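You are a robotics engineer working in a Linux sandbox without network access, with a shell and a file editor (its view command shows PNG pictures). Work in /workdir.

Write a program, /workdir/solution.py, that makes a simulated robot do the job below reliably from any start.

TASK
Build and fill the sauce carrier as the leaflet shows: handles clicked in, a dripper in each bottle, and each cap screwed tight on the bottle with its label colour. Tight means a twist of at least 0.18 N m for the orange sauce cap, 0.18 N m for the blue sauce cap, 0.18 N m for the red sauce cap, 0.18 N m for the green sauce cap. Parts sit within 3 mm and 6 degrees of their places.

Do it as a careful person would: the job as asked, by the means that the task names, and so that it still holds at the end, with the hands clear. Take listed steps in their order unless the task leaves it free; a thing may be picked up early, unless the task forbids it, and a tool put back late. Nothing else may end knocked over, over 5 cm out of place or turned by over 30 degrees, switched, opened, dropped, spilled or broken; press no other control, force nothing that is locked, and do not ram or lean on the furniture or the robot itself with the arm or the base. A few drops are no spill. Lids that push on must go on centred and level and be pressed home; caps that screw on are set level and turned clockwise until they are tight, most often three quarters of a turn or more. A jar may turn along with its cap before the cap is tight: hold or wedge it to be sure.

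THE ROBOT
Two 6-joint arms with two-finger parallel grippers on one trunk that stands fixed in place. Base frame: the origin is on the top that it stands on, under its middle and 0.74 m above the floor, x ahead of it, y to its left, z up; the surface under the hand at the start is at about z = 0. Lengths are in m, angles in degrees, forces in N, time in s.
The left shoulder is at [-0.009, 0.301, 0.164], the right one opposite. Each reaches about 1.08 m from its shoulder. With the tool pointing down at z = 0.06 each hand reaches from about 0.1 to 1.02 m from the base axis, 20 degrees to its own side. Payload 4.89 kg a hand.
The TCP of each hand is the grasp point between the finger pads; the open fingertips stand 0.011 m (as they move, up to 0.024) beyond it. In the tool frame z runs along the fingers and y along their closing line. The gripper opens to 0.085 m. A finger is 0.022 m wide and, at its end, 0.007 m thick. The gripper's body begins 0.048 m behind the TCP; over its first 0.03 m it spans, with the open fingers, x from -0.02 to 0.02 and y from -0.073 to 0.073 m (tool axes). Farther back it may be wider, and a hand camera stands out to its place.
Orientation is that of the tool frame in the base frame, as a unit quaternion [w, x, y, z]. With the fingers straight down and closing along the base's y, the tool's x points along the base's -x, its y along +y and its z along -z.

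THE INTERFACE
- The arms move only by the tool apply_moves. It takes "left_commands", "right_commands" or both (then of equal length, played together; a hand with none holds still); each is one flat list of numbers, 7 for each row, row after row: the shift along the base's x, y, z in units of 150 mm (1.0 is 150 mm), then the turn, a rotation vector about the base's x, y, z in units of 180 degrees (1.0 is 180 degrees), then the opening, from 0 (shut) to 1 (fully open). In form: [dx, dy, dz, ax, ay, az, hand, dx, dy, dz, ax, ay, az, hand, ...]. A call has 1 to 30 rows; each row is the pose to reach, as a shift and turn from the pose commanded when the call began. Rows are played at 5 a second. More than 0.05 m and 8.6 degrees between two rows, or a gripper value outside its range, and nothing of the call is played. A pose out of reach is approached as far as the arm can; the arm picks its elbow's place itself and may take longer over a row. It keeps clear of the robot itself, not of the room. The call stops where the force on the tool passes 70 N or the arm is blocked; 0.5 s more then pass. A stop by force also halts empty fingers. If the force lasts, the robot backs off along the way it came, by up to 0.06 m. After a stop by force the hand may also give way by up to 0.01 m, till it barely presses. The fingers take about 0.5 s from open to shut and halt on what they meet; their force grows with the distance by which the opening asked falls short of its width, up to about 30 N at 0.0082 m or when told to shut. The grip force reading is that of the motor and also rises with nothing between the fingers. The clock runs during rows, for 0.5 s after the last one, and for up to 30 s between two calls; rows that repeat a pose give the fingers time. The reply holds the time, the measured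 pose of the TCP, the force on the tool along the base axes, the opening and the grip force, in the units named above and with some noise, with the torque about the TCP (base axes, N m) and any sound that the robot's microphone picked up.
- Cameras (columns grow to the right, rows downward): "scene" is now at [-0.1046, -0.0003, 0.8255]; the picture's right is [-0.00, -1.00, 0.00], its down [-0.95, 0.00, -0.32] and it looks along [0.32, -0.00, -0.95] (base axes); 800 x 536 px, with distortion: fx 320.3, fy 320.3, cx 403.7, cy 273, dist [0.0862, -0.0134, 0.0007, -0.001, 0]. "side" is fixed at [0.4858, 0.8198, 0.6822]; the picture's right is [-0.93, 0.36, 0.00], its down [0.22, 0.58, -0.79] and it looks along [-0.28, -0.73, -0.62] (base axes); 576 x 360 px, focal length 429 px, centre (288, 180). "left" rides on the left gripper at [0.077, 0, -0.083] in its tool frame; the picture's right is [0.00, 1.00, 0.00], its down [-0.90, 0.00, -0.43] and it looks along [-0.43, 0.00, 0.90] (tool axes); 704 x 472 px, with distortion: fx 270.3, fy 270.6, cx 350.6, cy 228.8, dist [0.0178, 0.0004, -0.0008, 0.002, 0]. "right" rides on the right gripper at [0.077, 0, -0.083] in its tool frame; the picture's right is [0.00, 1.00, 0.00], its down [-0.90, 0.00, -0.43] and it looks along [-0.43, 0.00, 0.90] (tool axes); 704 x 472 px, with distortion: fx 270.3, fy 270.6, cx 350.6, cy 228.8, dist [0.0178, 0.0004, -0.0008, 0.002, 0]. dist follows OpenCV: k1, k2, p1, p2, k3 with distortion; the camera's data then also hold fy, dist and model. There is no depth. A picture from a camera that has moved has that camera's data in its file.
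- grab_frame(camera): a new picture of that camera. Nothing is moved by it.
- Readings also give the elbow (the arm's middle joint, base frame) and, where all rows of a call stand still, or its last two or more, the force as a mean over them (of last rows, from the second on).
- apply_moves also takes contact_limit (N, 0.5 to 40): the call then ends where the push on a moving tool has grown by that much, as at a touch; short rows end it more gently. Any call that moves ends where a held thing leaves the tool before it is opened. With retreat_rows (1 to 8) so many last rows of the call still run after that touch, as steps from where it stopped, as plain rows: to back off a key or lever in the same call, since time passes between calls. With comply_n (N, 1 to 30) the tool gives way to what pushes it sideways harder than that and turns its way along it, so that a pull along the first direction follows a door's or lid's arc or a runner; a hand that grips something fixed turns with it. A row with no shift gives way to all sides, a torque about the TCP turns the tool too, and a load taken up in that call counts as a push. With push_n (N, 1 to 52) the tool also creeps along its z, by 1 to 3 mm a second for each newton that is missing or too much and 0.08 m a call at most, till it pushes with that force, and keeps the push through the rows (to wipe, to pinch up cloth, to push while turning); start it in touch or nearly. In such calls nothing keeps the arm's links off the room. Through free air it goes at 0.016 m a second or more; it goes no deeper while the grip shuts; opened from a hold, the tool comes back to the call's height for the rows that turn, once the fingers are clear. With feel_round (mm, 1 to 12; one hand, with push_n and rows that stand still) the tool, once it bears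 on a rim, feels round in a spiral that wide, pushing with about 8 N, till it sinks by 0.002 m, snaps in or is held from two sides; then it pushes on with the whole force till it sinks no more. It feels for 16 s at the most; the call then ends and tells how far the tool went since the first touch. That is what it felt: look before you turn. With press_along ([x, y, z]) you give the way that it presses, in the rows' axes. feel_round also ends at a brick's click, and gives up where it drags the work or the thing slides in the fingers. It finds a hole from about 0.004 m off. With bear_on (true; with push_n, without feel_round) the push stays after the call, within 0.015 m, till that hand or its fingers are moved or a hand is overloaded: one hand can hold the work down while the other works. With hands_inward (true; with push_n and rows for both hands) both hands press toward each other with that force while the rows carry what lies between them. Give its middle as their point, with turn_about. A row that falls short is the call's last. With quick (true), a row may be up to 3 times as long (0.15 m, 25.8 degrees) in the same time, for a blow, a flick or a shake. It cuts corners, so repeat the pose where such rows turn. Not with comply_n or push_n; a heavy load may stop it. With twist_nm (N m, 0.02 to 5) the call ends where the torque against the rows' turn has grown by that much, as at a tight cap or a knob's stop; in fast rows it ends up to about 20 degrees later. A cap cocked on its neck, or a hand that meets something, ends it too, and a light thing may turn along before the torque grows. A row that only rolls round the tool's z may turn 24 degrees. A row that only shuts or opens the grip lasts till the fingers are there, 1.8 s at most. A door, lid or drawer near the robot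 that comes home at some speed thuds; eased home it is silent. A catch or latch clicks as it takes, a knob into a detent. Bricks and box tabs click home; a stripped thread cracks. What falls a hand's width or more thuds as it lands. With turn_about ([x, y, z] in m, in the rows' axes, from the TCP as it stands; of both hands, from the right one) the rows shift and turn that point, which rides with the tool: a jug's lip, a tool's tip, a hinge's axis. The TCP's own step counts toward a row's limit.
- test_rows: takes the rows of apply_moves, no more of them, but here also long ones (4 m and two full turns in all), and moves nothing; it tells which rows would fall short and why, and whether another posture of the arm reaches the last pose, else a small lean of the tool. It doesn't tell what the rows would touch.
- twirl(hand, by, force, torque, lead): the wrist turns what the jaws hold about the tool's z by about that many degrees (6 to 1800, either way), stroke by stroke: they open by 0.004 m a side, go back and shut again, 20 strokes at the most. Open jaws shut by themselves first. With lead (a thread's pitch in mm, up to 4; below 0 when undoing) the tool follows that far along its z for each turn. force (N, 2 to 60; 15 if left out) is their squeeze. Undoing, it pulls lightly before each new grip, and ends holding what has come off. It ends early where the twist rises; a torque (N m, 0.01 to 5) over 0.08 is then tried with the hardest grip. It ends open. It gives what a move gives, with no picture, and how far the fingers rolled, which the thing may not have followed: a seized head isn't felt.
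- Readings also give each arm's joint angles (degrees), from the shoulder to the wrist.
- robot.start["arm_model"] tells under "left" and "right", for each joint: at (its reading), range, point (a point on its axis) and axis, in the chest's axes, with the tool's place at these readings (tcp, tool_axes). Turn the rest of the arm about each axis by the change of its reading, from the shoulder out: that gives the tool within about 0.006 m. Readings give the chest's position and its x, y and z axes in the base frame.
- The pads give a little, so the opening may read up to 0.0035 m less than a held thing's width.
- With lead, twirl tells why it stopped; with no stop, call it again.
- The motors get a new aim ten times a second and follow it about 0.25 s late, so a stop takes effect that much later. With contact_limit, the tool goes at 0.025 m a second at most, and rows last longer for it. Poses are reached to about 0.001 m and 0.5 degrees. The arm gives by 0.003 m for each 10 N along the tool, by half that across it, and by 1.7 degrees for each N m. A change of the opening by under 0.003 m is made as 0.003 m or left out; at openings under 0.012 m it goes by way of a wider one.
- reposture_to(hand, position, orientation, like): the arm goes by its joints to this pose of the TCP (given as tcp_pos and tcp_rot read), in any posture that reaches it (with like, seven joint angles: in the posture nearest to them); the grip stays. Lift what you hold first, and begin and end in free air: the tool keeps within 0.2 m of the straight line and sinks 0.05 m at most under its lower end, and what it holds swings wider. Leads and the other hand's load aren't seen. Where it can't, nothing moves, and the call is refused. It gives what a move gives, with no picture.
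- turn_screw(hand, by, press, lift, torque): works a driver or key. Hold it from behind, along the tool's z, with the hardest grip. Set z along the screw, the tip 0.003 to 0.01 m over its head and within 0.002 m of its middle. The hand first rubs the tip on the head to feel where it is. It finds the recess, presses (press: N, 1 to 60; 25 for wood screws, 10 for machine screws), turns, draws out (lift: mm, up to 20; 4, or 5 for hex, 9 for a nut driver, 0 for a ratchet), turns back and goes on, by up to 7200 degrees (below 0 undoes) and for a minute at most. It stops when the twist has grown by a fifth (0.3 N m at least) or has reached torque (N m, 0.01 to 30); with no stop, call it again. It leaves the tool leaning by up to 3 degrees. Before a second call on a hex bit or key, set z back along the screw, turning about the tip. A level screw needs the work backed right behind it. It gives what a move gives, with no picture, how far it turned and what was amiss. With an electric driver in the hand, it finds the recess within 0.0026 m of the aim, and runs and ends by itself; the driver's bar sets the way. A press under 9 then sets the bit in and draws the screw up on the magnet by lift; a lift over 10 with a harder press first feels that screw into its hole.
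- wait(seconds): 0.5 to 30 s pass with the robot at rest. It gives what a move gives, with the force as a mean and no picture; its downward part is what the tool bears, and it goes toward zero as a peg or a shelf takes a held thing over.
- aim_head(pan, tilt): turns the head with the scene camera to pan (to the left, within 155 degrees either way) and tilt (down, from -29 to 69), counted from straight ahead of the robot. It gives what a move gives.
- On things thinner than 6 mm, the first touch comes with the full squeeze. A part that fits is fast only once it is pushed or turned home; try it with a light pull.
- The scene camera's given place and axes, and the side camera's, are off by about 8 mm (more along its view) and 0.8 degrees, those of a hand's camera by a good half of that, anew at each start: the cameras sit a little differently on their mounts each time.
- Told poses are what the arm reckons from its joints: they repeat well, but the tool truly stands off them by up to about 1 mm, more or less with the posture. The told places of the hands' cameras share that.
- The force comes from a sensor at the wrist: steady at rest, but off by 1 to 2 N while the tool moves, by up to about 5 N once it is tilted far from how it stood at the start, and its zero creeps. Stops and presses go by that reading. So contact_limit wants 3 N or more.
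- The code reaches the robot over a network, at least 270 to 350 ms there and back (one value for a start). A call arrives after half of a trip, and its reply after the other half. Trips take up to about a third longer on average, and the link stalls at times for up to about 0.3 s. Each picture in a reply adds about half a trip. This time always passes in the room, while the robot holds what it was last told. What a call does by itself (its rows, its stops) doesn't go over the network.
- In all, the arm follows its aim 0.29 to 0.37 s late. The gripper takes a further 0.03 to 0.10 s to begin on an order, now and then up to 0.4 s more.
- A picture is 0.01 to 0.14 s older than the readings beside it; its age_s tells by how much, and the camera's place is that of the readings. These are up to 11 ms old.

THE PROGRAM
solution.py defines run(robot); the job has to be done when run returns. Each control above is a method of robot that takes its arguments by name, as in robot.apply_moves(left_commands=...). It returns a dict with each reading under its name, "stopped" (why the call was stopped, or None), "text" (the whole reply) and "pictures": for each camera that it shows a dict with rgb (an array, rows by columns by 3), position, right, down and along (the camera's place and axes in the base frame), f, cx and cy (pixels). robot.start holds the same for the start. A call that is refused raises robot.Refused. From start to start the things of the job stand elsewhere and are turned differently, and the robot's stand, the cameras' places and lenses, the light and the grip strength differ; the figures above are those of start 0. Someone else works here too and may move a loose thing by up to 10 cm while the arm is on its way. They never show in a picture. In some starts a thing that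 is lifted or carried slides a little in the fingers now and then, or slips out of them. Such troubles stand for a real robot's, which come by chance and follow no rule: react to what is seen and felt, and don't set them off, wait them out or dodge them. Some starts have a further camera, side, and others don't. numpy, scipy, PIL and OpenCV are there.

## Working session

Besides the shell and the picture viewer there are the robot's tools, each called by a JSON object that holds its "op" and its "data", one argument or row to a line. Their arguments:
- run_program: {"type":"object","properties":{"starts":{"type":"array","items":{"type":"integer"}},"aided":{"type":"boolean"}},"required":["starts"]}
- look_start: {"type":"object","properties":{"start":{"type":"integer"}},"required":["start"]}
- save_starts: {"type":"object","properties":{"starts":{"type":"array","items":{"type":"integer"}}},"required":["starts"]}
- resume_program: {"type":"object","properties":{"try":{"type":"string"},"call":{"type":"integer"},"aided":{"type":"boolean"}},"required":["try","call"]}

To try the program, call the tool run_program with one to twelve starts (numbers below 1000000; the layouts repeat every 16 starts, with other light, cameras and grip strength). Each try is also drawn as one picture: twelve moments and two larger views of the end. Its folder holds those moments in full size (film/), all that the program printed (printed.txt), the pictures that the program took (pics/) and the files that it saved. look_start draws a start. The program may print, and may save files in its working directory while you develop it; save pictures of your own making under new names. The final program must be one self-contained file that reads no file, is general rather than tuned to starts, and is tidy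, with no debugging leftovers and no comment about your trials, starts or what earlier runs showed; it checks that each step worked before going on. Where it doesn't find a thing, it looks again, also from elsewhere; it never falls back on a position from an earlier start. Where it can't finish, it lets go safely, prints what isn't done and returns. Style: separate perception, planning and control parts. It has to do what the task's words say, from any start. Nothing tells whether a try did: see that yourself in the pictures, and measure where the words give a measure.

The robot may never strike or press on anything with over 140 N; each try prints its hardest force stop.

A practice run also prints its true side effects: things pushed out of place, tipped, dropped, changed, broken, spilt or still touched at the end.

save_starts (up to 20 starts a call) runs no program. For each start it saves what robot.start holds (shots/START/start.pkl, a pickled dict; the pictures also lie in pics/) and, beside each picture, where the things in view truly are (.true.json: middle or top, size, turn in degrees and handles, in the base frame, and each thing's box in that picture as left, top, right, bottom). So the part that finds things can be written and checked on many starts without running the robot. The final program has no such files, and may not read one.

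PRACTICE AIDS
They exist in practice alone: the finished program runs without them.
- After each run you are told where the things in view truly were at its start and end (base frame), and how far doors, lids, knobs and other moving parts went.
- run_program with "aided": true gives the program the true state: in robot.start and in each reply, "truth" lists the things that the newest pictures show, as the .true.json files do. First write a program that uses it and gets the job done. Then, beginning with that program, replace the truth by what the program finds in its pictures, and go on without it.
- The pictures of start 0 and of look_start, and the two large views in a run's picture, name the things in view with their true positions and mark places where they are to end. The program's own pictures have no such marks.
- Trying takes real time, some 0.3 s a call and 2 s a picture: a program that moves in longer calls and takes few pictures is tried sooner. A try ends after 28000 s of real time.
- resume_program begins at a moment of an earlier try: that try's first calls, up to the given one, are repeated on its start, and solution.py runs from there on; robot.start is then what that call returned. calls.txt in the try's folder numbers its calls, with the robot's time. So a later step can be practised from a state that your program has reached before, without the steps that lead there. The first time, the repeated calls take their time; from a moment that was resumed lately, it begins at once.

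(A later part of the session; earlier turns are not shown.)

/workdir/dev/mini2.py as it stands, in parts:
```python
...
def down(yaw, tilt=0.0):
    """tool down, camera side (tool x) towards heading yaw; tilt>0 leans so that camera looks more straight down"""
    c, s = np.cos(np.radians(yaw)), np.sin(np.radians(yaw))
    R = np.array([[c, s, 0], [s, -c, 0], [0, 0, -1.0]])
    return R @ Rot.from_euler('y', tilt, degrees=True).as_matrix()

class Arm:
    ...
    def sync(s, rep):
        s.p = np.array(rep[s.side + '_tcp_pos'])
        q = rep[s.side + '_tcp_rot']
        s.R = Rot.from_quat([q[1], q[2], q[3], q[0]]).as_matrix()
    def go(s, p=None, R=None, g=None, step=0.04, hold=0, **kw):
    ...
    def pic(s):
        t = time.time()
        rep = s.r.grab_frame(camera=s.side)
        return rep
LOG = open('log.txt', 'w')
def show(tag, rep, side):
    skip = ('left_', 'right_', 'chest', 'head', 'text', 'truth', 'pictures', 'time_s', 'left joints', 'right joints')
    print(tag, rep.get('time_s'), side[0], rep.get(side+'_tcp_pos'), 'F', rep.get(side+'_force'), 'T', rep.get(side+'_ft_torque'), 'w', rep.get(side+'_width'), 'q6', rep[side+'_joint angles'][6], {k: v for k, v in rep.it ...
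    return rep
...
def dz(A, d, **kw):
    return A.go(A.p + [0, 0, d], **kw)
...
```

View /workdir/pics/a.png

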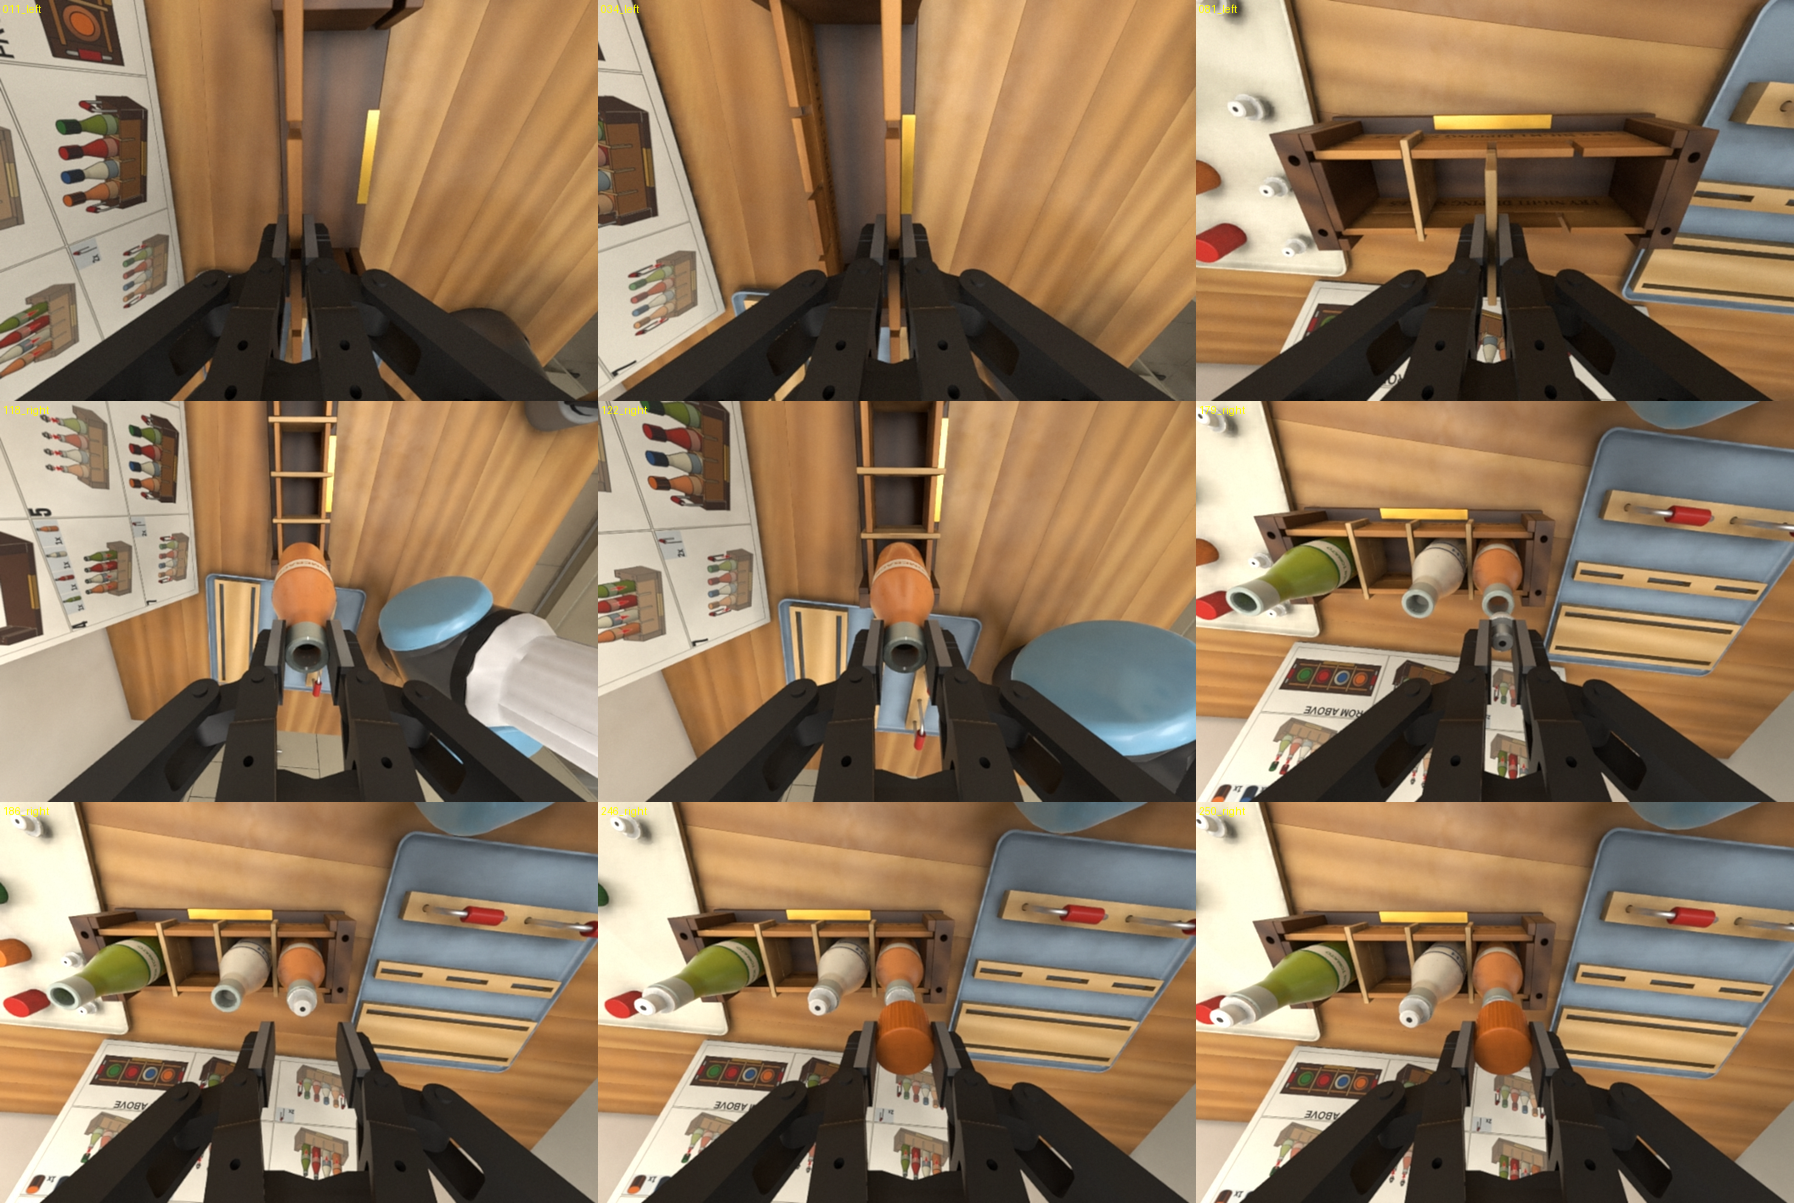

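```bash
cd /workdir; python3 - <<'EOF'
s=open('dev/mini2.py').read()
s=s.replace("'left joints', 'right joints')","'left joints', 'right joints', 'stopped ')").replace("{k: v for k, v in rep.items()","{k: (v[:90] if k == 'stopped' else v) for k, v in rep.items()")
open('dev/mini2.py','w').write(s)
EOF
cat dev/mini2.py > solution.py; cat >> solution.py <<'EOF'
def spin(A, deg, per=8, **kw):
    n = int(np.ceil(abs(deg) / per))
    rows = []
    for i in list(range(1, n + 1)) + [n] * kw.pop('hold', 0):
        rows += [0, 0, 0, 0, 0, deg * i / n / 180, A.g]
    rep = A.r.apply_moves(**{A.side + '_commands': [float(x) for x in rows]}, **kw)
    A.sync(rep)
    return rep
def run(robot):
    L, R = Arm(robot, 'left'), Arm(robot, 'right')
    R.g = 0
    show('cap', dz(R, -0.03, contact_limit=4, step=0.002), 'right'); R.pic()
    for i in range(2):
        show('spin', spin(R, -50, push_n=5), 'right')
    R.pic()
    show('twirl', robot.twirl(hand='right', by=720, force=15, lead=3), 'right'); R.pic()
    rep = show('twirl', robot.twirl(hand='right', by=360, force=15, torque=0.25, lead=3), 'right'); R.pic()
    print([t for t in rep['truth'] if 'comeback' in t['name'] or 'cap' in t['name']], file=LOG)
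    R.sync(rep); R.g = 0.45
    R.go(R=down(300))
    show('shut', R.go(g=0, hold=2), 'right')
    for f in (5, 15, 25, 40):
        show('push %d' % f, spin(R, -0.01, push_n=f, hold=6, bear_on=True), 'right')
        rep = show('spin %d' % f, spin(R, -30, per=3, push_n=f, twist_nm=0.35, bear_on=True), 'right')
        rep = R.pic()
        print([(t['centre'], t['yaw']) for t in rep['truth'] if 'comeback' in t['name'] or 'cap' in t['name']], file=LOG)
    R.go(g=0.45, hold=2); dz(R, 0.06); R.pic()
    LOG.flush()
EOF
```

```text
(no output)
```

{"op": "resume_program", "data": {
  "try": "007_start3",
  "call": 213,
  "aided": true
}}

```text
start 3: the program ran to its end; ended at 440 s after 26 calls; force stops 0; side effects: none; picture: runs/008_start3/film.png
truly, at the start (base frame, m): sauce carrier base middle [0.332, 0.142, 0.036], turned -84.0 degrees; notched side slat middle [0.455, 0.45, 0.032], turned -90.0 degrees; notched side slat middle [0.397, 0.45, 0.032], turned -90.0 degrees; divider middle [0.335, 0.538, 0.032], turned -90.0 degrees; divider middle [0.335, 0.45, 0.032], turned -90.0 degrees; divider middle [0.335, 0.362, 0.032], turned -90.0 degrees; comeback sauce bottle middle [0.3, -0.21, 0.075], turned -90.0 degrees; white dripper middle [0.44, -0.06, 0.015], turned -90.0 degrees; ranch sauce bottle middle [0.44, -0.21, 0.075], turned -90.0 degrees; white dripper middle [0.37, -0.06, 0.015], turned -90.0 degrees; hot pepper sauce bottle middle [0.091, -0.132, 0.071], turned 27.0 degrees; white dripper middle [0.3, -0.06, 0.015], turned -90.0 degrees; green tomato sauce bottle middle [0.37, -0.21, 0.075], turned -90.0 degrees; white dripper middle [0.23, -0.06, 0.015], turned -90.0 degrees; wire carrier handle middle [0.255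, 0.51, 0.041], turned 0.0 degrees; wire carrier handle middle [0.255, 0.39, 0.041], turned 0.0 degrees
truly, at the end (base frame, m): sauce carrier base middle [0.333, 0.142, 0.036], turned -84.0 degrees; notched side slat middle [0.303, 0.138, 0.04], turned -84.0 degrees; notched side slat middle [0.364, 0.145, 0.04], turned -84.0 degrees; divider middle [0.326, 0.198, 0.04], turned -173.0 degrees; divider middle [0.333, 0.141, 0.04], turned -173.0 degrees; divider middle [0.339, 0.085, 0.04], turned -173.0 degrees; comeback sauce bottle middle [0.325, 0.225, 0.083], turned 175.0 degrees; white dripper middle [0.342, 0.057, 0.156], turned -83.0 degrees; ranch sauce bottle middle [0.329, 0.171, 0.083], turned 7.0 degrees; white dripper middle [0.329, 0.171, 0.156], turned -84.0 degrees; hot pepper sauce bottle middle [0.091, -0.132, 0.071], turned 27.0 degrees; white dripper middle [0.325, 0.225, 0.156], turned 55.0 degrees; green tomato sauce bottle middle [0.342, 0.057, 0.083], turned 6.0 degrees; white dripper middle [0.23, -0.06, 0.015], turned -90.0 degrees; wire carrier handle middle [0.255, 0.51, 0.041], turned 0.0 degrees; wire carrier handle middle [0.255, 0.39, 0.041], turned 0.0 degrees
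```

```bash
cd /workdir; D=$(ls -d runs/* | tail -1); echo $D; cut -c1-420 $D/log.txt; ls $D/pics | grep png | tr '\n' ' '
```

```text
runs/008_start3
cap 331.4 r [0.3208, 0.2282, 0.1904] F [0.0, 0.1, 0.1] T [-0.05, 0.05, 0.01] w 0.0297 q6 50.7 {'stopped': 'stopped in row 11 (right hand): the force on the tool changed by as much as was asked; the'}
spin 334.3 r [0.3213, 0.2281, 0.1908] F [0.7, -1.3, 5.8] T [-0.06, 0.02, 0.03] w 0.0297 q6 100.4 {}
spin 336.6 r [0.3209, 0.2276, 0.1818] F [-0.7, -1.3, 6.7] T [-0.03, 0.04, 0.05] w 0.0297 q6 150.4 {}
twirl 387.0 r [0.324, 0.2277, 0.1799] F [0.0, 0.1, -0.2] T [-0.03, 0.03, 0.03] w 0.0446 q6 150.5 {'fingers rolled': 720.0, 'strokes': 5}
twirl 416.3 r [0.3251, 0.2264, 0.1787] F [0.1, 0.5, -0.2] T [-0.09, 0.04, 0.02] w 0.0446 q6 150.5 {'fingers rolled': 360.0, 'strokes': 3}
[{'name': 'comeback sauce bottle', 'centre': [0.325, 0.228, 0.083], 'size': [0.046, 0.046, 0.142], 'yaw': 171.0, 'tilt': 0, 'foot_top_z': [0.012, 0.154]}]
shut 420.3 r [0.3263, 0.2257, 0.1791] F [-0.1, -0.3, 0.4] T [0.01, -0.01, 0.02] w 0.0297 q6 175.1 {}
push 5 422.6 r [0.3263, 0.226, 0.1791] F [-0.8, -0.3, 4.1] T [-0.1, -0.03, 0.01] w 0.0297 q6 175.1 {}
spin 5 423.8 r [0.327, 0.2255, 0.1787] F [-2.3, 0.3, 6.4] T [0.04, 0.07, 0.03] w 0.0297 q6 175.4 {'right hand out of reach, approached as far as the arm can': 'row 1 (row 1: joint 6 at its end (1 is at the shoulder); short by 0.0 m and 2.0 degrees)'}
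[([0.327, 0.227, 0.084], 170.0)]
push 15 426.6 r [0.3273, 0.225, 0.1789] F [-3.2, 1.1, 14.4] T [0.1, 0.13, 0.03] w 0.0297 q6 175.3 {}
spin 15 427.8 r [0.3282, 0.2246, 0.1789] F [-3.7, 1.7, 16.7] T [0.01, 0.29, 0.04] w 0.0297 q6 175.2 {'right hand out of reach, approached as far as the arm can': 'row 1 (row 1: joint 6 at its end (1 is at the shoulder); short by 0.0 m and 3.0 degrees)'}
[([0.327, 0.227, 0.084], 170.0)]
push 25 430.7 r [0.3296, 0.2249, 0.1789] F [-5.0, 1.7, 24.3] T [0.06, 0.42, 0.01] w 0.0297 q6 175.0 {}
spin 25 431.8 r [0.3303, 0.2241, 0.1787] F [-4.9, 2.4, 24.9] T [0.23, 0.42, 0.01] w 0.0297 q6 174.9 {'right hand out of reach, approached as far as the arm can': 'row 1 (row 1: joint 6 at its end (1 is at the shoulder); short by 0.0 m and 3.0 degrees)'}
[([0.329, 0.226, 0.084], 170.0)]
push 40 434.7 r [0.3311, 0.2238, 0.1662] F [-8.3, 2.8, 32.0] T [0.3, 0.56, 0.07] w 0.0297 q6 175.0 {}
spin 40 435.8 r [0.3312, 0.2238, 0.1593] F [-8.5, 3.1, 26.2] T [0.38, 0.62, 0.06] w 0.0297 q6 175.0 {'right hand out of reach, approached as far as the arm can': 'row 1 (row 1: joint 6 at its end (1 is at the shoulder); short by 0.0 m and 3.0 degrees)'}
[([0.33, 0.225, 0.084], 171.0)]
251_right.png 253_right.png 256_right.png 259_right.png 262_right.png 267_right.png 270_right.png 273_right.png 276_right.png 280_right.png 
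```

```bash
cd /workdir; ls; ls src dev runs
```

```text
dev
pics
runs
shots
solution.py
src
start0
truth16.txt
dev:
calib0.pkl
calib0.py
dims.py
dims2.py
handfit.py
mini.py
mini2.py
mont.py
rect.py

runs:
002_start4
003_start3
004_start3
006_start19
006_start3
006_start35
006_start51
007_start3
008_start3

src:
a_head.py
b_geometry.py
c_kit.py
d_vision.py
```

```bash
cd /workdir; cat src/a_head.py src/b_geometry.py src/c_kit.py src/d_vision.py
```

```text
"""Build and fill the sauce carrier with two arms.

The file has five parts: geometry, the kit's shapes, perception, planning and control.
Lengths are in metres and angles in radians unless a name says otherwise. A pose is a
4 x 4 matrix. Each part's own frame has its origin in the middle of its foot, z up.
"""
import itertools
from dataclasses import dataclass, field

import cv2
import numpy as np
from scipy import ndimage
from scipy.spatial.transform import Rotation

MM = 0.001
DEG = np.pi / 180
X, Y, Z = np.eye(3)


# ======================================================================================
# Geometry
# ======================================================================================

def shift(vector):
    pose = np.eye(4)
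    pose[:3, 3] = vector
    return pose


def turn(rotation_vector):
    pose = np.eye(4)
    pose[:3, :3] = cv2.Rodrigues(np.asarray(rotation_vector, float))[0]
    return pose


def standing(x, y, z=0.0, yaw=0.0):
    return shift([x, y, z]) @ turn(Z * yaw)


def inverse(pose):
    result = np.eye(4)
    result[:3, :3] = pose[:3, :3].T
    result[:3, 3] = -pose[:3, :3].T @ pose[:3, 3]
    return result


def apply(pose, points):
    return np.asarray(points) @ pose[:3, :3].T + pose[:3, 3]


def nudged(pose, step):
    """The pose shifted by step[:3] and turned about its origin by step[3:], in outer axes."""
    result = turn(step[3:]) @ pose
    result[:3, 3] = pose[:3, 3] + step[:3]
    return result


def difference(pose, other):
    """The step that nudges `other` into `pose`."""
    rotation = Rotation.from_matrix(pose[:3, :3] @ other[:3, :3].T)
    return np.r_[pose[:3, 3] - other[:3, 3], rotation.as_rotvec()]


def yaw_of(pose):
    return np.arctan2(pose[1, 0], pose[0, 0])


def wrapped(angle):
    return (angle + np.pi) % (2 * np.pi) - np.pi


def length(vectors):
    return np.linalg.norm(vectors, axis=-1)


def unit(vectors):
    return vectors / np.maximum(length(vectors), 1e-12)[..., None]


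def circle(count):
    angles = (np.arange(count) + 0.5) * 2 * np.pi / count
    return np.c_[np.cos(angles), np.sin(angles), np.zeros(count)]


class Solid:
    """A convex body: all points p with normals @ p <= offsets."""

    def __init__(self, normals, offsets, corners):
        self.normals, self.offsets, self.corners = normals, offsets, corners

    @classmethod
    def box(cls, *spans):
        low, high = np.sort(np.array(spans, float), axis=1).T
        corners = np.array(list(itertools.product(*zip(low, high))))
        return cls(np.r_[np.eye(3), -np.eye(3)], np.r_[high, -low], corners)

    @classmethod
    def cone(cls, z0, r0, z1, r1, sides=20):
        radial = circle(sides)
        normals = unit(radial * (z1 - z0) + Z * (r0 - r1))
        offsets = np.sum(normals * (radial * r0 * np.cos(np.pi / sides) + Z * z0), axis=1)
        corners = np.r_[radial * r0 + Z * z0, radial * r1 + Z * z1]
        return cls(np.r_[normals, [Z, -Z]], np.r_[offsets, z1, -z0], corners)

    def at(self, pose):
        normals = self.normals @ pose[:3, :3].T
        return Solid(normals, self.offsets + normals @ pose[:3, 3], apply(pose, self.corners))

    def distance(self, points):
        """Signed distance; beside an edge it errs on the near side."""
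        return (points @ self.normals.T - self.offsets).max(axis=-1)

    def hides(self, eye, points, margin):
        """Which points lie behind the body, grown by the margin, as seen from the eye."""
        start = self.normals @ eye - self.offsets - margin
        rate = (points - eye) @ self.normals.T
        rate[np.abs(rate) < 1e-12] = 1e-12
        crossing = -start / rate
        enter = np.where(rate < 0, crossing, 0).max(axis=-1)
        leave = np.where(rate > 0, crossing, 1).min(axis=-1)
        return np.maximum(enter, 0) < np.minimum(leave, 1)


class Shape:
    """A rigid thing as convex solids, with the edges that it shows in a picture.

    The building methods take millimetres and return the shape, so that they chain.
    """

    def __init__(self, spacing_mm=2.0):
        self.spacing = spacing_mm * MM
        self.solids, self.cones = [], []
        self.points, self.tangents = np.zeros((0, 3)), np.zeros((0, 3))

    def _add_edge(self, points, tangents):
        self.points = np.r_[self.points, points]
        self.tangents = np.r_[self.tangents, np.broadcast_to(tangents, points.shape)]

    def _along(self, start, end):
        count = max(1, int(round(length(end - start) / self.spacing)))
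        return start + np.outer((np.arange(count) + 0.5) / count, end - start)

    def boxes(self, spans_mm):
        """Adds boxes that are joined into one body, and the creases of that body."""
        boxes = [Solid.box(*(np.array(spans) * MM)) for spans in spans_mm]
        self.solids += boxes
        for box in boxes:
            for start, end in itertools.combinations(box.corners, 2):
                across = np.eye(3)[start == end]
                if len(across) != 2:
                    continue
                points = self._along(start, end)
                filled = sum(self.distance(points + 0.1 * MM * (signs @ across)) < 0
                             for signs in np.array([[1, 1], [1, -1], [-1, 1], [-1, -1]]))
                self._add_edge(points[filled % 2 == 1], unit(end - start))
        return self

    def lathe(self, profile_mm, frame=np.eye(4)):
        """Adds a turned body, given as (height, radius) pairs along the frame's z."""
        profile = np.array(profile_mm) * MM
        for (z0, r0), (z1, r1) in zip(profile, profile[1:]):
            if z1 > z0:
                self.solids.append(Solid.cone(z0, r0, z1, r1).at(frame))
                self.cones.append((frame, z0, r0, z1, r1))
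        return self

    def rings(self, rings_mm, frame=np.eye(4)):
        """Adds round edges, given as (height, radius) pairs along the frame's z."""
        for height, radius in np.array(rings_mm) * MM:
            radial = circle(max(16, int(2 * np.pi * radius / self.spacing)))
            self._add_edge(apply(frame, radial * radius + Z * height),
                           np.cross(Z, radial) @ frame[:3, :3].T)
        return self

    def lines(self, vertices_mm):
        """Adds a chain of straight edges."""
        vertices = np.array(vertices_mm) * MM
        for start, end in zip(vertices, vertices[1:]):
            self._add_edge(self._along(start, end), unit(end - start))
        return self

    @property
    def corners(self):
        return np.vstack([solid.corners for solid in self.solids])

    def distance(self, points):
        return np.min([solid.distance(points) for solid in self.solids], axis=0)

    def hides(self, eye, points, margin):
        hidden = np.zeros(points.shape[:-1], bool)
        for solid in self.solids:
            hidden |= solid.hides(eye, points, margin)
        return hidden

    def outline(self, eye):
        """Points and tangents of the edges and silhouettes in sight of the eye."""
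        points, tangents = [self.points], [self.tangents]
        for frame, z0, r0, z1, r1 in self.cones:
            local = apply(inverse(frame), eye)
            cosine = (r0 + (r1 - r0) * (local[2] - z0) / (z1 - z0)) / max(length(local[:2]), MM)
            if abs(cosine) >= 1:
                continue
            for sign in (1, -1):
                angle = np.arctan2(local[1], local[0]) + sign * np.arccos(cosine)
                radial = np.array([np.cos(angle), np.sin(angle), 0])
                start, end = apply(frame, [radial * r0 + Z * z0, radial * r1 + Z * z1])
                points.append(self._along(start, end))
                tangents.append(np.tile(unit(end - start), (len(points[-1]), 1)))
        points, tangents = np.vstack(points), np.vstack(tangents)
        seen = ~self.hides(eye, points, -0.1 * MM)
        return points[seen], tangents[seen]


# ======================================================================================
# The kit and the hand
# ======================================================================================

def mirrored(spans_list, axis):
    """The boxes and their mirror images along one axis."""
    flipped = [[(-high, -low) if index == axis else (low, high)
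                for index, (low, high) in enumerate(spans)] for spans in spans_list]
    return list(spans_list) + flipped


def base_shape():
    end = [[(119.3, 137.3), (-45, 45), (12, 72)], [(112.1, 119.3), (-26.9, 26.9), (12, 72)]]
    end += mirrored([[(112.1, 119.3), (34.4, 45), (12, 72)]], 1)
    shape = Shape(2.5).boxes([[(-137.3, 137.3), (-48, 48), (0, 12)]] + mirrored(end, 0))
    for x, y in itertools.product((-128.4, 128.4), (-28.1, 28.1)):
        shape.rings([(72, 3.5)], shift([x * MM, y * MM, 0]))
    return shape


BASE = base_shape()


def fingertip(width):
    """How far the fingertips stand beyond the TCP at this opening."""
    return -0.0328 + np.sqrt(0.0572 ** 2 - (width / 2 - 0.0057) ** 2)


def hand_shape(width):
    """The fingers, their links and the palm in the tool frame."""
    gap, tip = width / 2 / MM, fingertip(width) / MM
    finger = [[(-11, 11), (gap, gap + 7), (tip - 37.5, tip)],
              [(-7.5, 7.5), (gap + 7, gap + 13), (tip - 37.5, tip - 6)],
              [(-14, 14), (gap, gap + 32), (tip - 55, tip - 37.5)],
              [(-19, 19), (gap * 0.6, 72), (-90, tip - 55)]]
    return Shape(50).boxes(mirrored(finger, 1) + [[(-20, 20), (-45, 45), (-90, -46)]])


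# ======================================================================================
# Perception: pictures, and fitting a shape's edges to them
# ======================================================================================

NOMINAL_MOUNT = shift([0.077, 0, -0.083]) @ turn(Y * -25.5 * DEG) @ turn(Z * 90 * DEG)


def told_camera_pose(picture):
    pose = shift(picture["position"])
    axes = np.c_[picture["right"], picture["down"], picture["along"]]
    pose[:3, :3] = Rotation.from_matrix(axes).as_matrix()
    return pose


def sample(image, pixels, method=cv2.INTER_LINEAR):
    """Reads an image at any array of (column, row) positions."""
    flat = pixels.reshape(-1, 2).astype(np.float32)
    padded = np.resize(flat, (len(flat) // 1024 + 1, 1024, 2))
    values = cv2.remap(image, padded, None, method, borderMode=cv2.BORDER_REPLICATE)
    values = values.reshape(padded.shape[0] * 1024, -1)[:len(flat)]
    return values.reshape(pixels.shape[:-1] + image.shape[2:])


class View:
    """One picture with its camera, and the (shape, pose) pairs known to be in the way."""

    def __init__(self, picture, pose, screens=()):
        self.pose, self.screens = pose, list(screens)
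        self.focal = np.array([picture["f"], picture.get("fy", picture["f"])])
        self.centre = np.array([picture["cx"], picture["cy"]])
        self.distortion = np.asarray(picture.get("dist", np.zeros(5)), float)
        self.rgb = cv2.GaussianBlur(np.asarray(picture["rgb"], np.float32), (0, 0), 0.7)
        self.size = np.array(self.rgb.shape[1::-1])
        self.slopes = [cv2.Scharr(self.rgb, -1, *order, scale=1 / 32) for order in ((1, 0), (0, 1))]
        self.level = cv2.GaussianBlur(self.rgb.mean(axis=2), (0, 0), 4) + 40

    @property
    def eye(self):
        return self.pose[:3, 3]

    def pixels_of(self, local):
        """Projects points that are given in the camera's frame."""
        depth = np.maximum(local[..., 2], 0.005)
        x, y = local[..., 0] / depth, local[..., 1] / depth
        k1, k2, p1, p2, _ = self.distortion
        r2 = np.minimum(x * x + y * y, 3.5)
        scale = 1 + k1 * r2 + k2 * r2 * r2 + np.clip(2 * p1 * y + 2 * p2 * x, -0.1, 0.1)
        return np.stack([x * scale + p2 * r2, y * scale + p1 * r2], -1) * self.focal + self.centre

    def project(self, points):
        return self.pixels_of(apply(inverse(self.pose), points))

    def shows(self, points, border=3):
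        """Which points lie inside the picture and behind none of its screens."""
        pixels = self.project(points)
        seen = np.all((pixels >= border) & (pixels < self.size - border), axis=-1)
        seen &= (points - self.eye) @ self.pose[:3, 2] > 0.02
        for shape, pose in self.screens:
            back = inverse(pose)
            seen[seen] = ~shape.hides(apply(back, self.eye), apply(back, points[seen]), 1.2 * MM)
        return seen

    def edge_strength(self, pixels, normals, method=cv2.INTER_LINEAR):
        """Colour change per pixel across the given directions, less that along them."""
        dx, dy = (sample(slope, pixels, method) for slope in self.slopes)
        nx, ny = normals[..., :1], normals[..., 1:]
        return length(dx * nx + dy * ny), length(dy * nx - dx * ny)


class EdgeMatch:
    """The edges that one view shows near the outline of one shape."""

    STEP = 0.5

    def __init__(self, view, shape, pose, reach_px):
        points, tangents = shape.outline(apply(inverse(pose), view.eye))
        seen = view.shows(apply(pose, points))
        self.view, self.points = view, points[seen]
        self.pixels = view.project(apply(pose, self.points))
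        along = view.project(apply(pose, self.points + tangents[seen] * shape.spacing)) - self.pixels
        self.share = np.minimum(length(along) / 3, 1)
        self.normals = unit(along[:, ::-1] * [-1, 1])
        steps = np.arange(-reach_px, reach_px + self.STEP, self.STEP)
        probes = self.pixels[:, None] + steps[:, None] * self.normals[:, None]
        across, beside = view.edge_strength(probes, self.normals[:, None], cv2.INTER_CUBIC)
        before, here, after = across[:, :-2], across[:, 1:-1], across[:, 2:]
        peak = (here > before) & (here >= after) & (here > 2 * beside[:, 1:-1])
        bend = np.where(peak, before - 2 * here + after, -1)
        self.offsets = steps[1:-1] + peak * self.STEP * 0.5 * (before - after) / bend
        contrast = peak * here / sample(view.level, self.pixels)[:, None]
        self.trust = contrast ** 2 / (contrast ** 2 + 0.04 ** 2)

    def moved(self, pose_in_camera):
        """How far each outline point moves across its edge if the shape has this pose."""
        pixels = self.view.pixels_of(apply(pose_in_camera, self.points))
        return np.sum((pixels - self.pixels) * self.normals, axis=1)

    def pull(self, moved, spread_px):
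        """For each point: how far the likely edge lies off, and how well it is supported."""
        gaps = self.offsets - moved[:, None]
        likelihood = self.trust * np.exp(-0.5 * (gaps / spread_px) ** 2)
        sharp = likelihood ** 2
        return (sharp * gaps).sum(axis=1) / (sharp.sum(axis=1) + 1e-12), likelihood.max(axis=1)


def fit_edges(pairs, poses_in_camera, sigmas, spreads_px=(4, 2, 1.2, 0.8)):
    """Finds the parameters that lay the shapes' outlines onto the edges in their views.

    `pairs` lists (view, shape); `poses_in_camera(parameters)` gives a pose for each pair;
    `sigmas` tells how far each parameter is expected to stray from zero.
    """
    sigmas = np.asarray(sigmas, float)
    free = np.diag(sigmas)[sigmas > 0]
    state = np.zeros(len(free))
    for spread in spreads_px:
        poses = poses_in_camera(state @ free)
        matches = [EdgeMatch(view, shape, view.pose @ pose, np.ceil(2.5 * spread) + 1)
                   for (view, shape), pose in zip(pairs, poses)]
        probes = [poses_in_camera(state @ free + 0.01 * direction) for direction in free]
        slopes = [np.stack([match.moved(probe[index]) / 0.01 for probe in probes], axis=1)
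                  for index, match in enumerate(matches)]
        step = np.zeros(len(free))
        for _ in range(6):
            normal, gradient = np.eye(len(free)), -(state + step)
            for match, slope in zip(matches, slopes):
                gaps, support = match.pull(slope @ step, spread)
                weights = match.share * support / (support + 0.3)
                normal += slope.T @ (slope * weights[:, None])
                gradient += slope.T @ (gaps * weights)
            step += np.linalg.solve(normal, gradient)
        state += step
    return state @ free
```

```bash
cd /workdir; cat solution.py; cat runs/008_start3/log.txt | head -80
```

```text
import time
import numpy as np
from scipy.spatial.transform import Rotation as Rot

def down(yaw, tilt=0.0):
    """tool down, camera side (tool x) towards heading yaw; tilt>0 leans so that camera looks more straight down"""
    c, s = np.cos(np.radians(yaw)), np.sin(np.radians(yaw))
    R = np.array([[c, s, 0], [s, -c, 0], [0, 0, -1.0]])
    return R @ Rot.from_euler('y', tilt, degrees=True).as_matrix()

class Arm:
    def __init__(s, robot, side):
        s.r, s.side = robot, side
        s.sync(robot.start)
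        s.g = robot.start[side + '_width'] / 0.085
        s.g = min(1.0, s.g)
    def sync(s, rep):
        s.p = np.array(rep[s.side + '_tcp_pos'])
        q = rep[s.side + '_tcp_rot']
        s.R = Rot.from_quat([q[1], q[2], q[3], q[0]]).as_matrix()
    def go(s, p=None, R=None, g=None, step=0.04, hold=0, **kw):
        p = s.p if p is None else np.array(p, float)
        R = s.R if R is None else R
        s.g = s.g if g is None else g
        while True:
            dp = p - s.p
            rv = Rot.from_matrix(R @ s.R.T).as_rotvec()
            n = int(max(1, np.ceil(np.linalg.norm(dp) / step), np.ceil(np.degrees(np.linalg.norm(rv)) / 8)))
            m = min(n, 30 - hold)
            rows = []
            for i in list(range(1, m + 1)) + [m] * hold:
                rows += list(dp * i / n / 0.15) + list(rv * i / n / np.pi) + [s.g]
            t = time.time()
            rep = s.r.apply_moves(**{s.side + '_commands': [float(x) for x in rows]}, **kw)
            s.p = s.p + dp * m / n
            s.R = Rot.from_rotvec(rv * m / n).as_matrix() @ s.R
            pass
            if rep['stopped'] or np.linalg.norm(s.p - rep[s.side + '_tcp_pos']) > 0.004:
                pass
                s.sync(rep)
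                return rep
            if m == n:
                return rep
    def pic(s):
        t = time.time()
        rep = s.r.grab_frame(camera=s.side)
        return rep
LOG = open('log.txt', 'w')
def show(tag, rep, side):
    skip = ('left_', 'right_', 'chest', 'head', 'text', 'truth', 'pictures', 'time_s', 'left joints', 'right joints', 'stopped ')
    print(tag, rep.get('time_s'), side[0], rep.get(side+'_tcp_pos'), 'F', rep.get(side+'_force'), 'T', rep.get(side+'_ft_torque'), 'w', rep.get(side+'_width'), 'q6', rep[side+'_joint angles'][6], {k: (v[:90] if k == 'stopped' else v) for k, v in rep.items() if not k.startswith(skip) and v is not None}, file=LOG, flush=True)
    return rep
def servo(A, p, R=None):
    p = np.array(p, float)
    rep = A.go(p, R)
    for _ in range(2):
        e = p - rep[A.side + '_tcp_pos']
        if np.abs(e[:2]).max() < 0.0003: break
        rep = A.go(A.p + e)
    return rep
def dz(A, d, **kw):
    return A.go(A.p + [0, 0, d], **kw)
def onbase(c, x, y):
    a = np.radians(-83.5)
    return [c[0] + x * np.cos(a) - y * np.sin(a), c[1] + x * np.sin(a) + y * np.cos(a)]
CL, CR = (0.3321, 0.1427), (0.3313, 0.1429)
def pick(A, p, yaw, g, up):
    A.go([p[0], p[1], up], down(yaw), g=g)
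    servo(A, p)
    show('grip', A.go(g=0, hold=2), A.side); A.pic()
    A.go([A.p[0], A.p[1], up], step=0.03)
def spin(A, deg, per=8, **kw):
    n = int(np.ceil(abs(deg) / per))
    rows = []
    for i in list(range(1, n + 1)) + [n] * kw.pop('hold', 0):
        rows += [0, 0, 0, 0, 0, deg * i / n / 180, A.g]
    rep = A.r.apply_moves(**{A.side + '_commands': [float(x) for x in rows]}, **kw)
    A.sync(rep)
    return rep
def run(robot):
    L, R = Arm(robot, 'left'), Arm(robot, 'right')
    R.g = 0
    show('cap', dz(R, -0.03, contact_limit=4, step=0.002), 'right'); R.pic()
    for i in range(2):
        show('spin', spin(R, -50, push_n=5), 'right')
    R.pic()
    show('twirl', robot.twirl(hand='right', by=720, force=15, lead=3), 'right'); R.pic()
    rep = show('twirl', robot.twirl(hand='right', by=360, force=15, torque=0.25, lead=3), 'right'); R.pic()
    print([t for t in rep['truth'] if 'comeback' in t['name'] or 'cap' in t['name']], file=LOG)
    R.sync(rep); R.g = 0.45
    R.go(R=down(300))
    show('shut', R.go(g=0, hold=2), 'right')
    for f in (5, 15, 25, 40):
        show('push %d' % f, spin(R, -0.01, push_n=f, hold=6, bear_on=True), 'right')
        rep = show('spin %d' % f, spin(R, -30, per=3, push_n=f, twist_nm=0.35, bear_on=True), 'right')
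        rep = R.pic()
        print([(t['centre'], t['yaw']) for t in rep['truth'] if 'comeback' in t['name'] or 'cap' in t['name']], file=LOG)
    R.go(g=0.45, hold=2); dz(R, 0.06); R.pic()
    LOG.flush()
cap 331.4 r [0.3208, 0.2282, 0.1904] F [0.0, 0.1, 0.1] T [-0.05, 0.05, 0.01] w 0.0297 q6 50.7 {'stopped': 'stopped in row 11 (right hand): the force on the tool changed by as much as was asked; the'}
spin 334.3 r [0.3213, 0.2281, 0.1908] F [0.7, -1.3, 5.8] T [-0.06, 0.02, 0.03] w 0.0297 q6 100.4 {}
spin 336.6 r [0.3209, 0.2276, 0.1818] F [-0.7, -1.3, 6.7] T [-0.03, 0.04, 0.05] w 0.0297 q6 150.4 {}
twirl 387.0 r [0.324, 0.2277, 0.1799] F [0.0, 0.1, -0.2] T [-0.03, 0.03, 0.03] w 0.0446 q6 150.5 {'fingers rolled': 720.0, 'strokes': 5}
twirl 416.3 r [0.3251, 0.2264, 0.1787] F [0.1, 0.5, -0.2] T [-0.09, 0.04, 0.02] w 0.0446 q6 150.5 {'fingers rolled': 360.0, 'strokes': 3}
[{'name': 'comeback sauce bottle', 'centre': [0.325, 0.228, 0.083], 'size': [0.046, 0.046, 0.142], 'yaw': 171.0, 'tilt': 0, 'foot_top_z': [0.012, 0.154]}]
shut 420.3 r [0.3263, 0.2257, 0.1791] F [-0.1, -0.3, 0.4] T [0.01, -0.01, 0.02] w 0.0297 q6 175.1 {}
push 5 422.6 r [0.3263, 0.226, 0.1791] F [-0.8, -0.3, 4.1] T [-0.1, -0.03, 0.01] w 0.0297 q6 175.1 {}
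spin 5 423.8 r [0.327, 0.2255, 0.1787] F [-2.3, 0.3, 6.4] T [0.04, 0.07, 0.03] w 0.0297 q6 175.4 {'right hand out of reach, approached as far as the arm can': 'row 1 (row 1: joint 6 at its end (1 is at the shoulder); short by 0.0 m and 2.0 degrees)'}
[([0.327, 0.227, 0.084], 170.0)]
push 15 426.6 r [0.3273, 0.225, 0.1789] F [-3.2, 1.1, 14.4] T [0.1, 0.13, 0.03] w 0.0297 q6 175.3 {}
spin 15 427.8 r [0.3282, 0.2246, 0.1789] F [-3.7, 1.7, 16.7] T [0.01, 0.29, 0.04] w 0.0297 q6 175.2 {'right hand out of reach, approached as far as the arm can': 'row 1 (row 1: joint 6 at its end (1 is at the shoulder); short by 0.0 m and 3.0 degrees)'}
[([0.327, 0.227, 0.084], 170.0)]
push 25 430.7 r [0.3296, 0.2249, 0.1789] F [-5.0, 1.7, 24.3] T [0.06, 0.42, 0.01] w 0.0297 q6 175.0 {}
spin 25 431.8 r [0.3303, 0.2241, 0.1787] F [-4.9, 2.4, 24.9] T [0.23, 0.42, 0.01] w 0.0297 q6 174.9 {'right hand out of reach, approached as far as the arm can': 'row 1 (row 1: joint 6 at its end (1 is at the shoulder); short by 0.0 m and 3.0 degrees)'}
[([0.329, 0.226, 0.084], 170.0)]
push 40 434.7 r [0.3311, 0.2238, 0.1662] F [-8.3, 2.8, 32.0] T [0.3, 0.56, 0.07] w 0.0297 q6 175.0 {}
spin 40 435.8 r [0.3312, 0.2238, 0.1593] F [-8.5, 3.1, 26.2] T [0.38, 0.62, 0.06] w 0.0297 q6 175.0 {'right hand out of reach, approached as far as the arm can': 'row 1 (row 1: joint 6 at its end (1 is at the shoulder); short by 0.0 m and 3.0 degrees)'}
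[([0.33, 0.225, 0.084], 171.0)]
```

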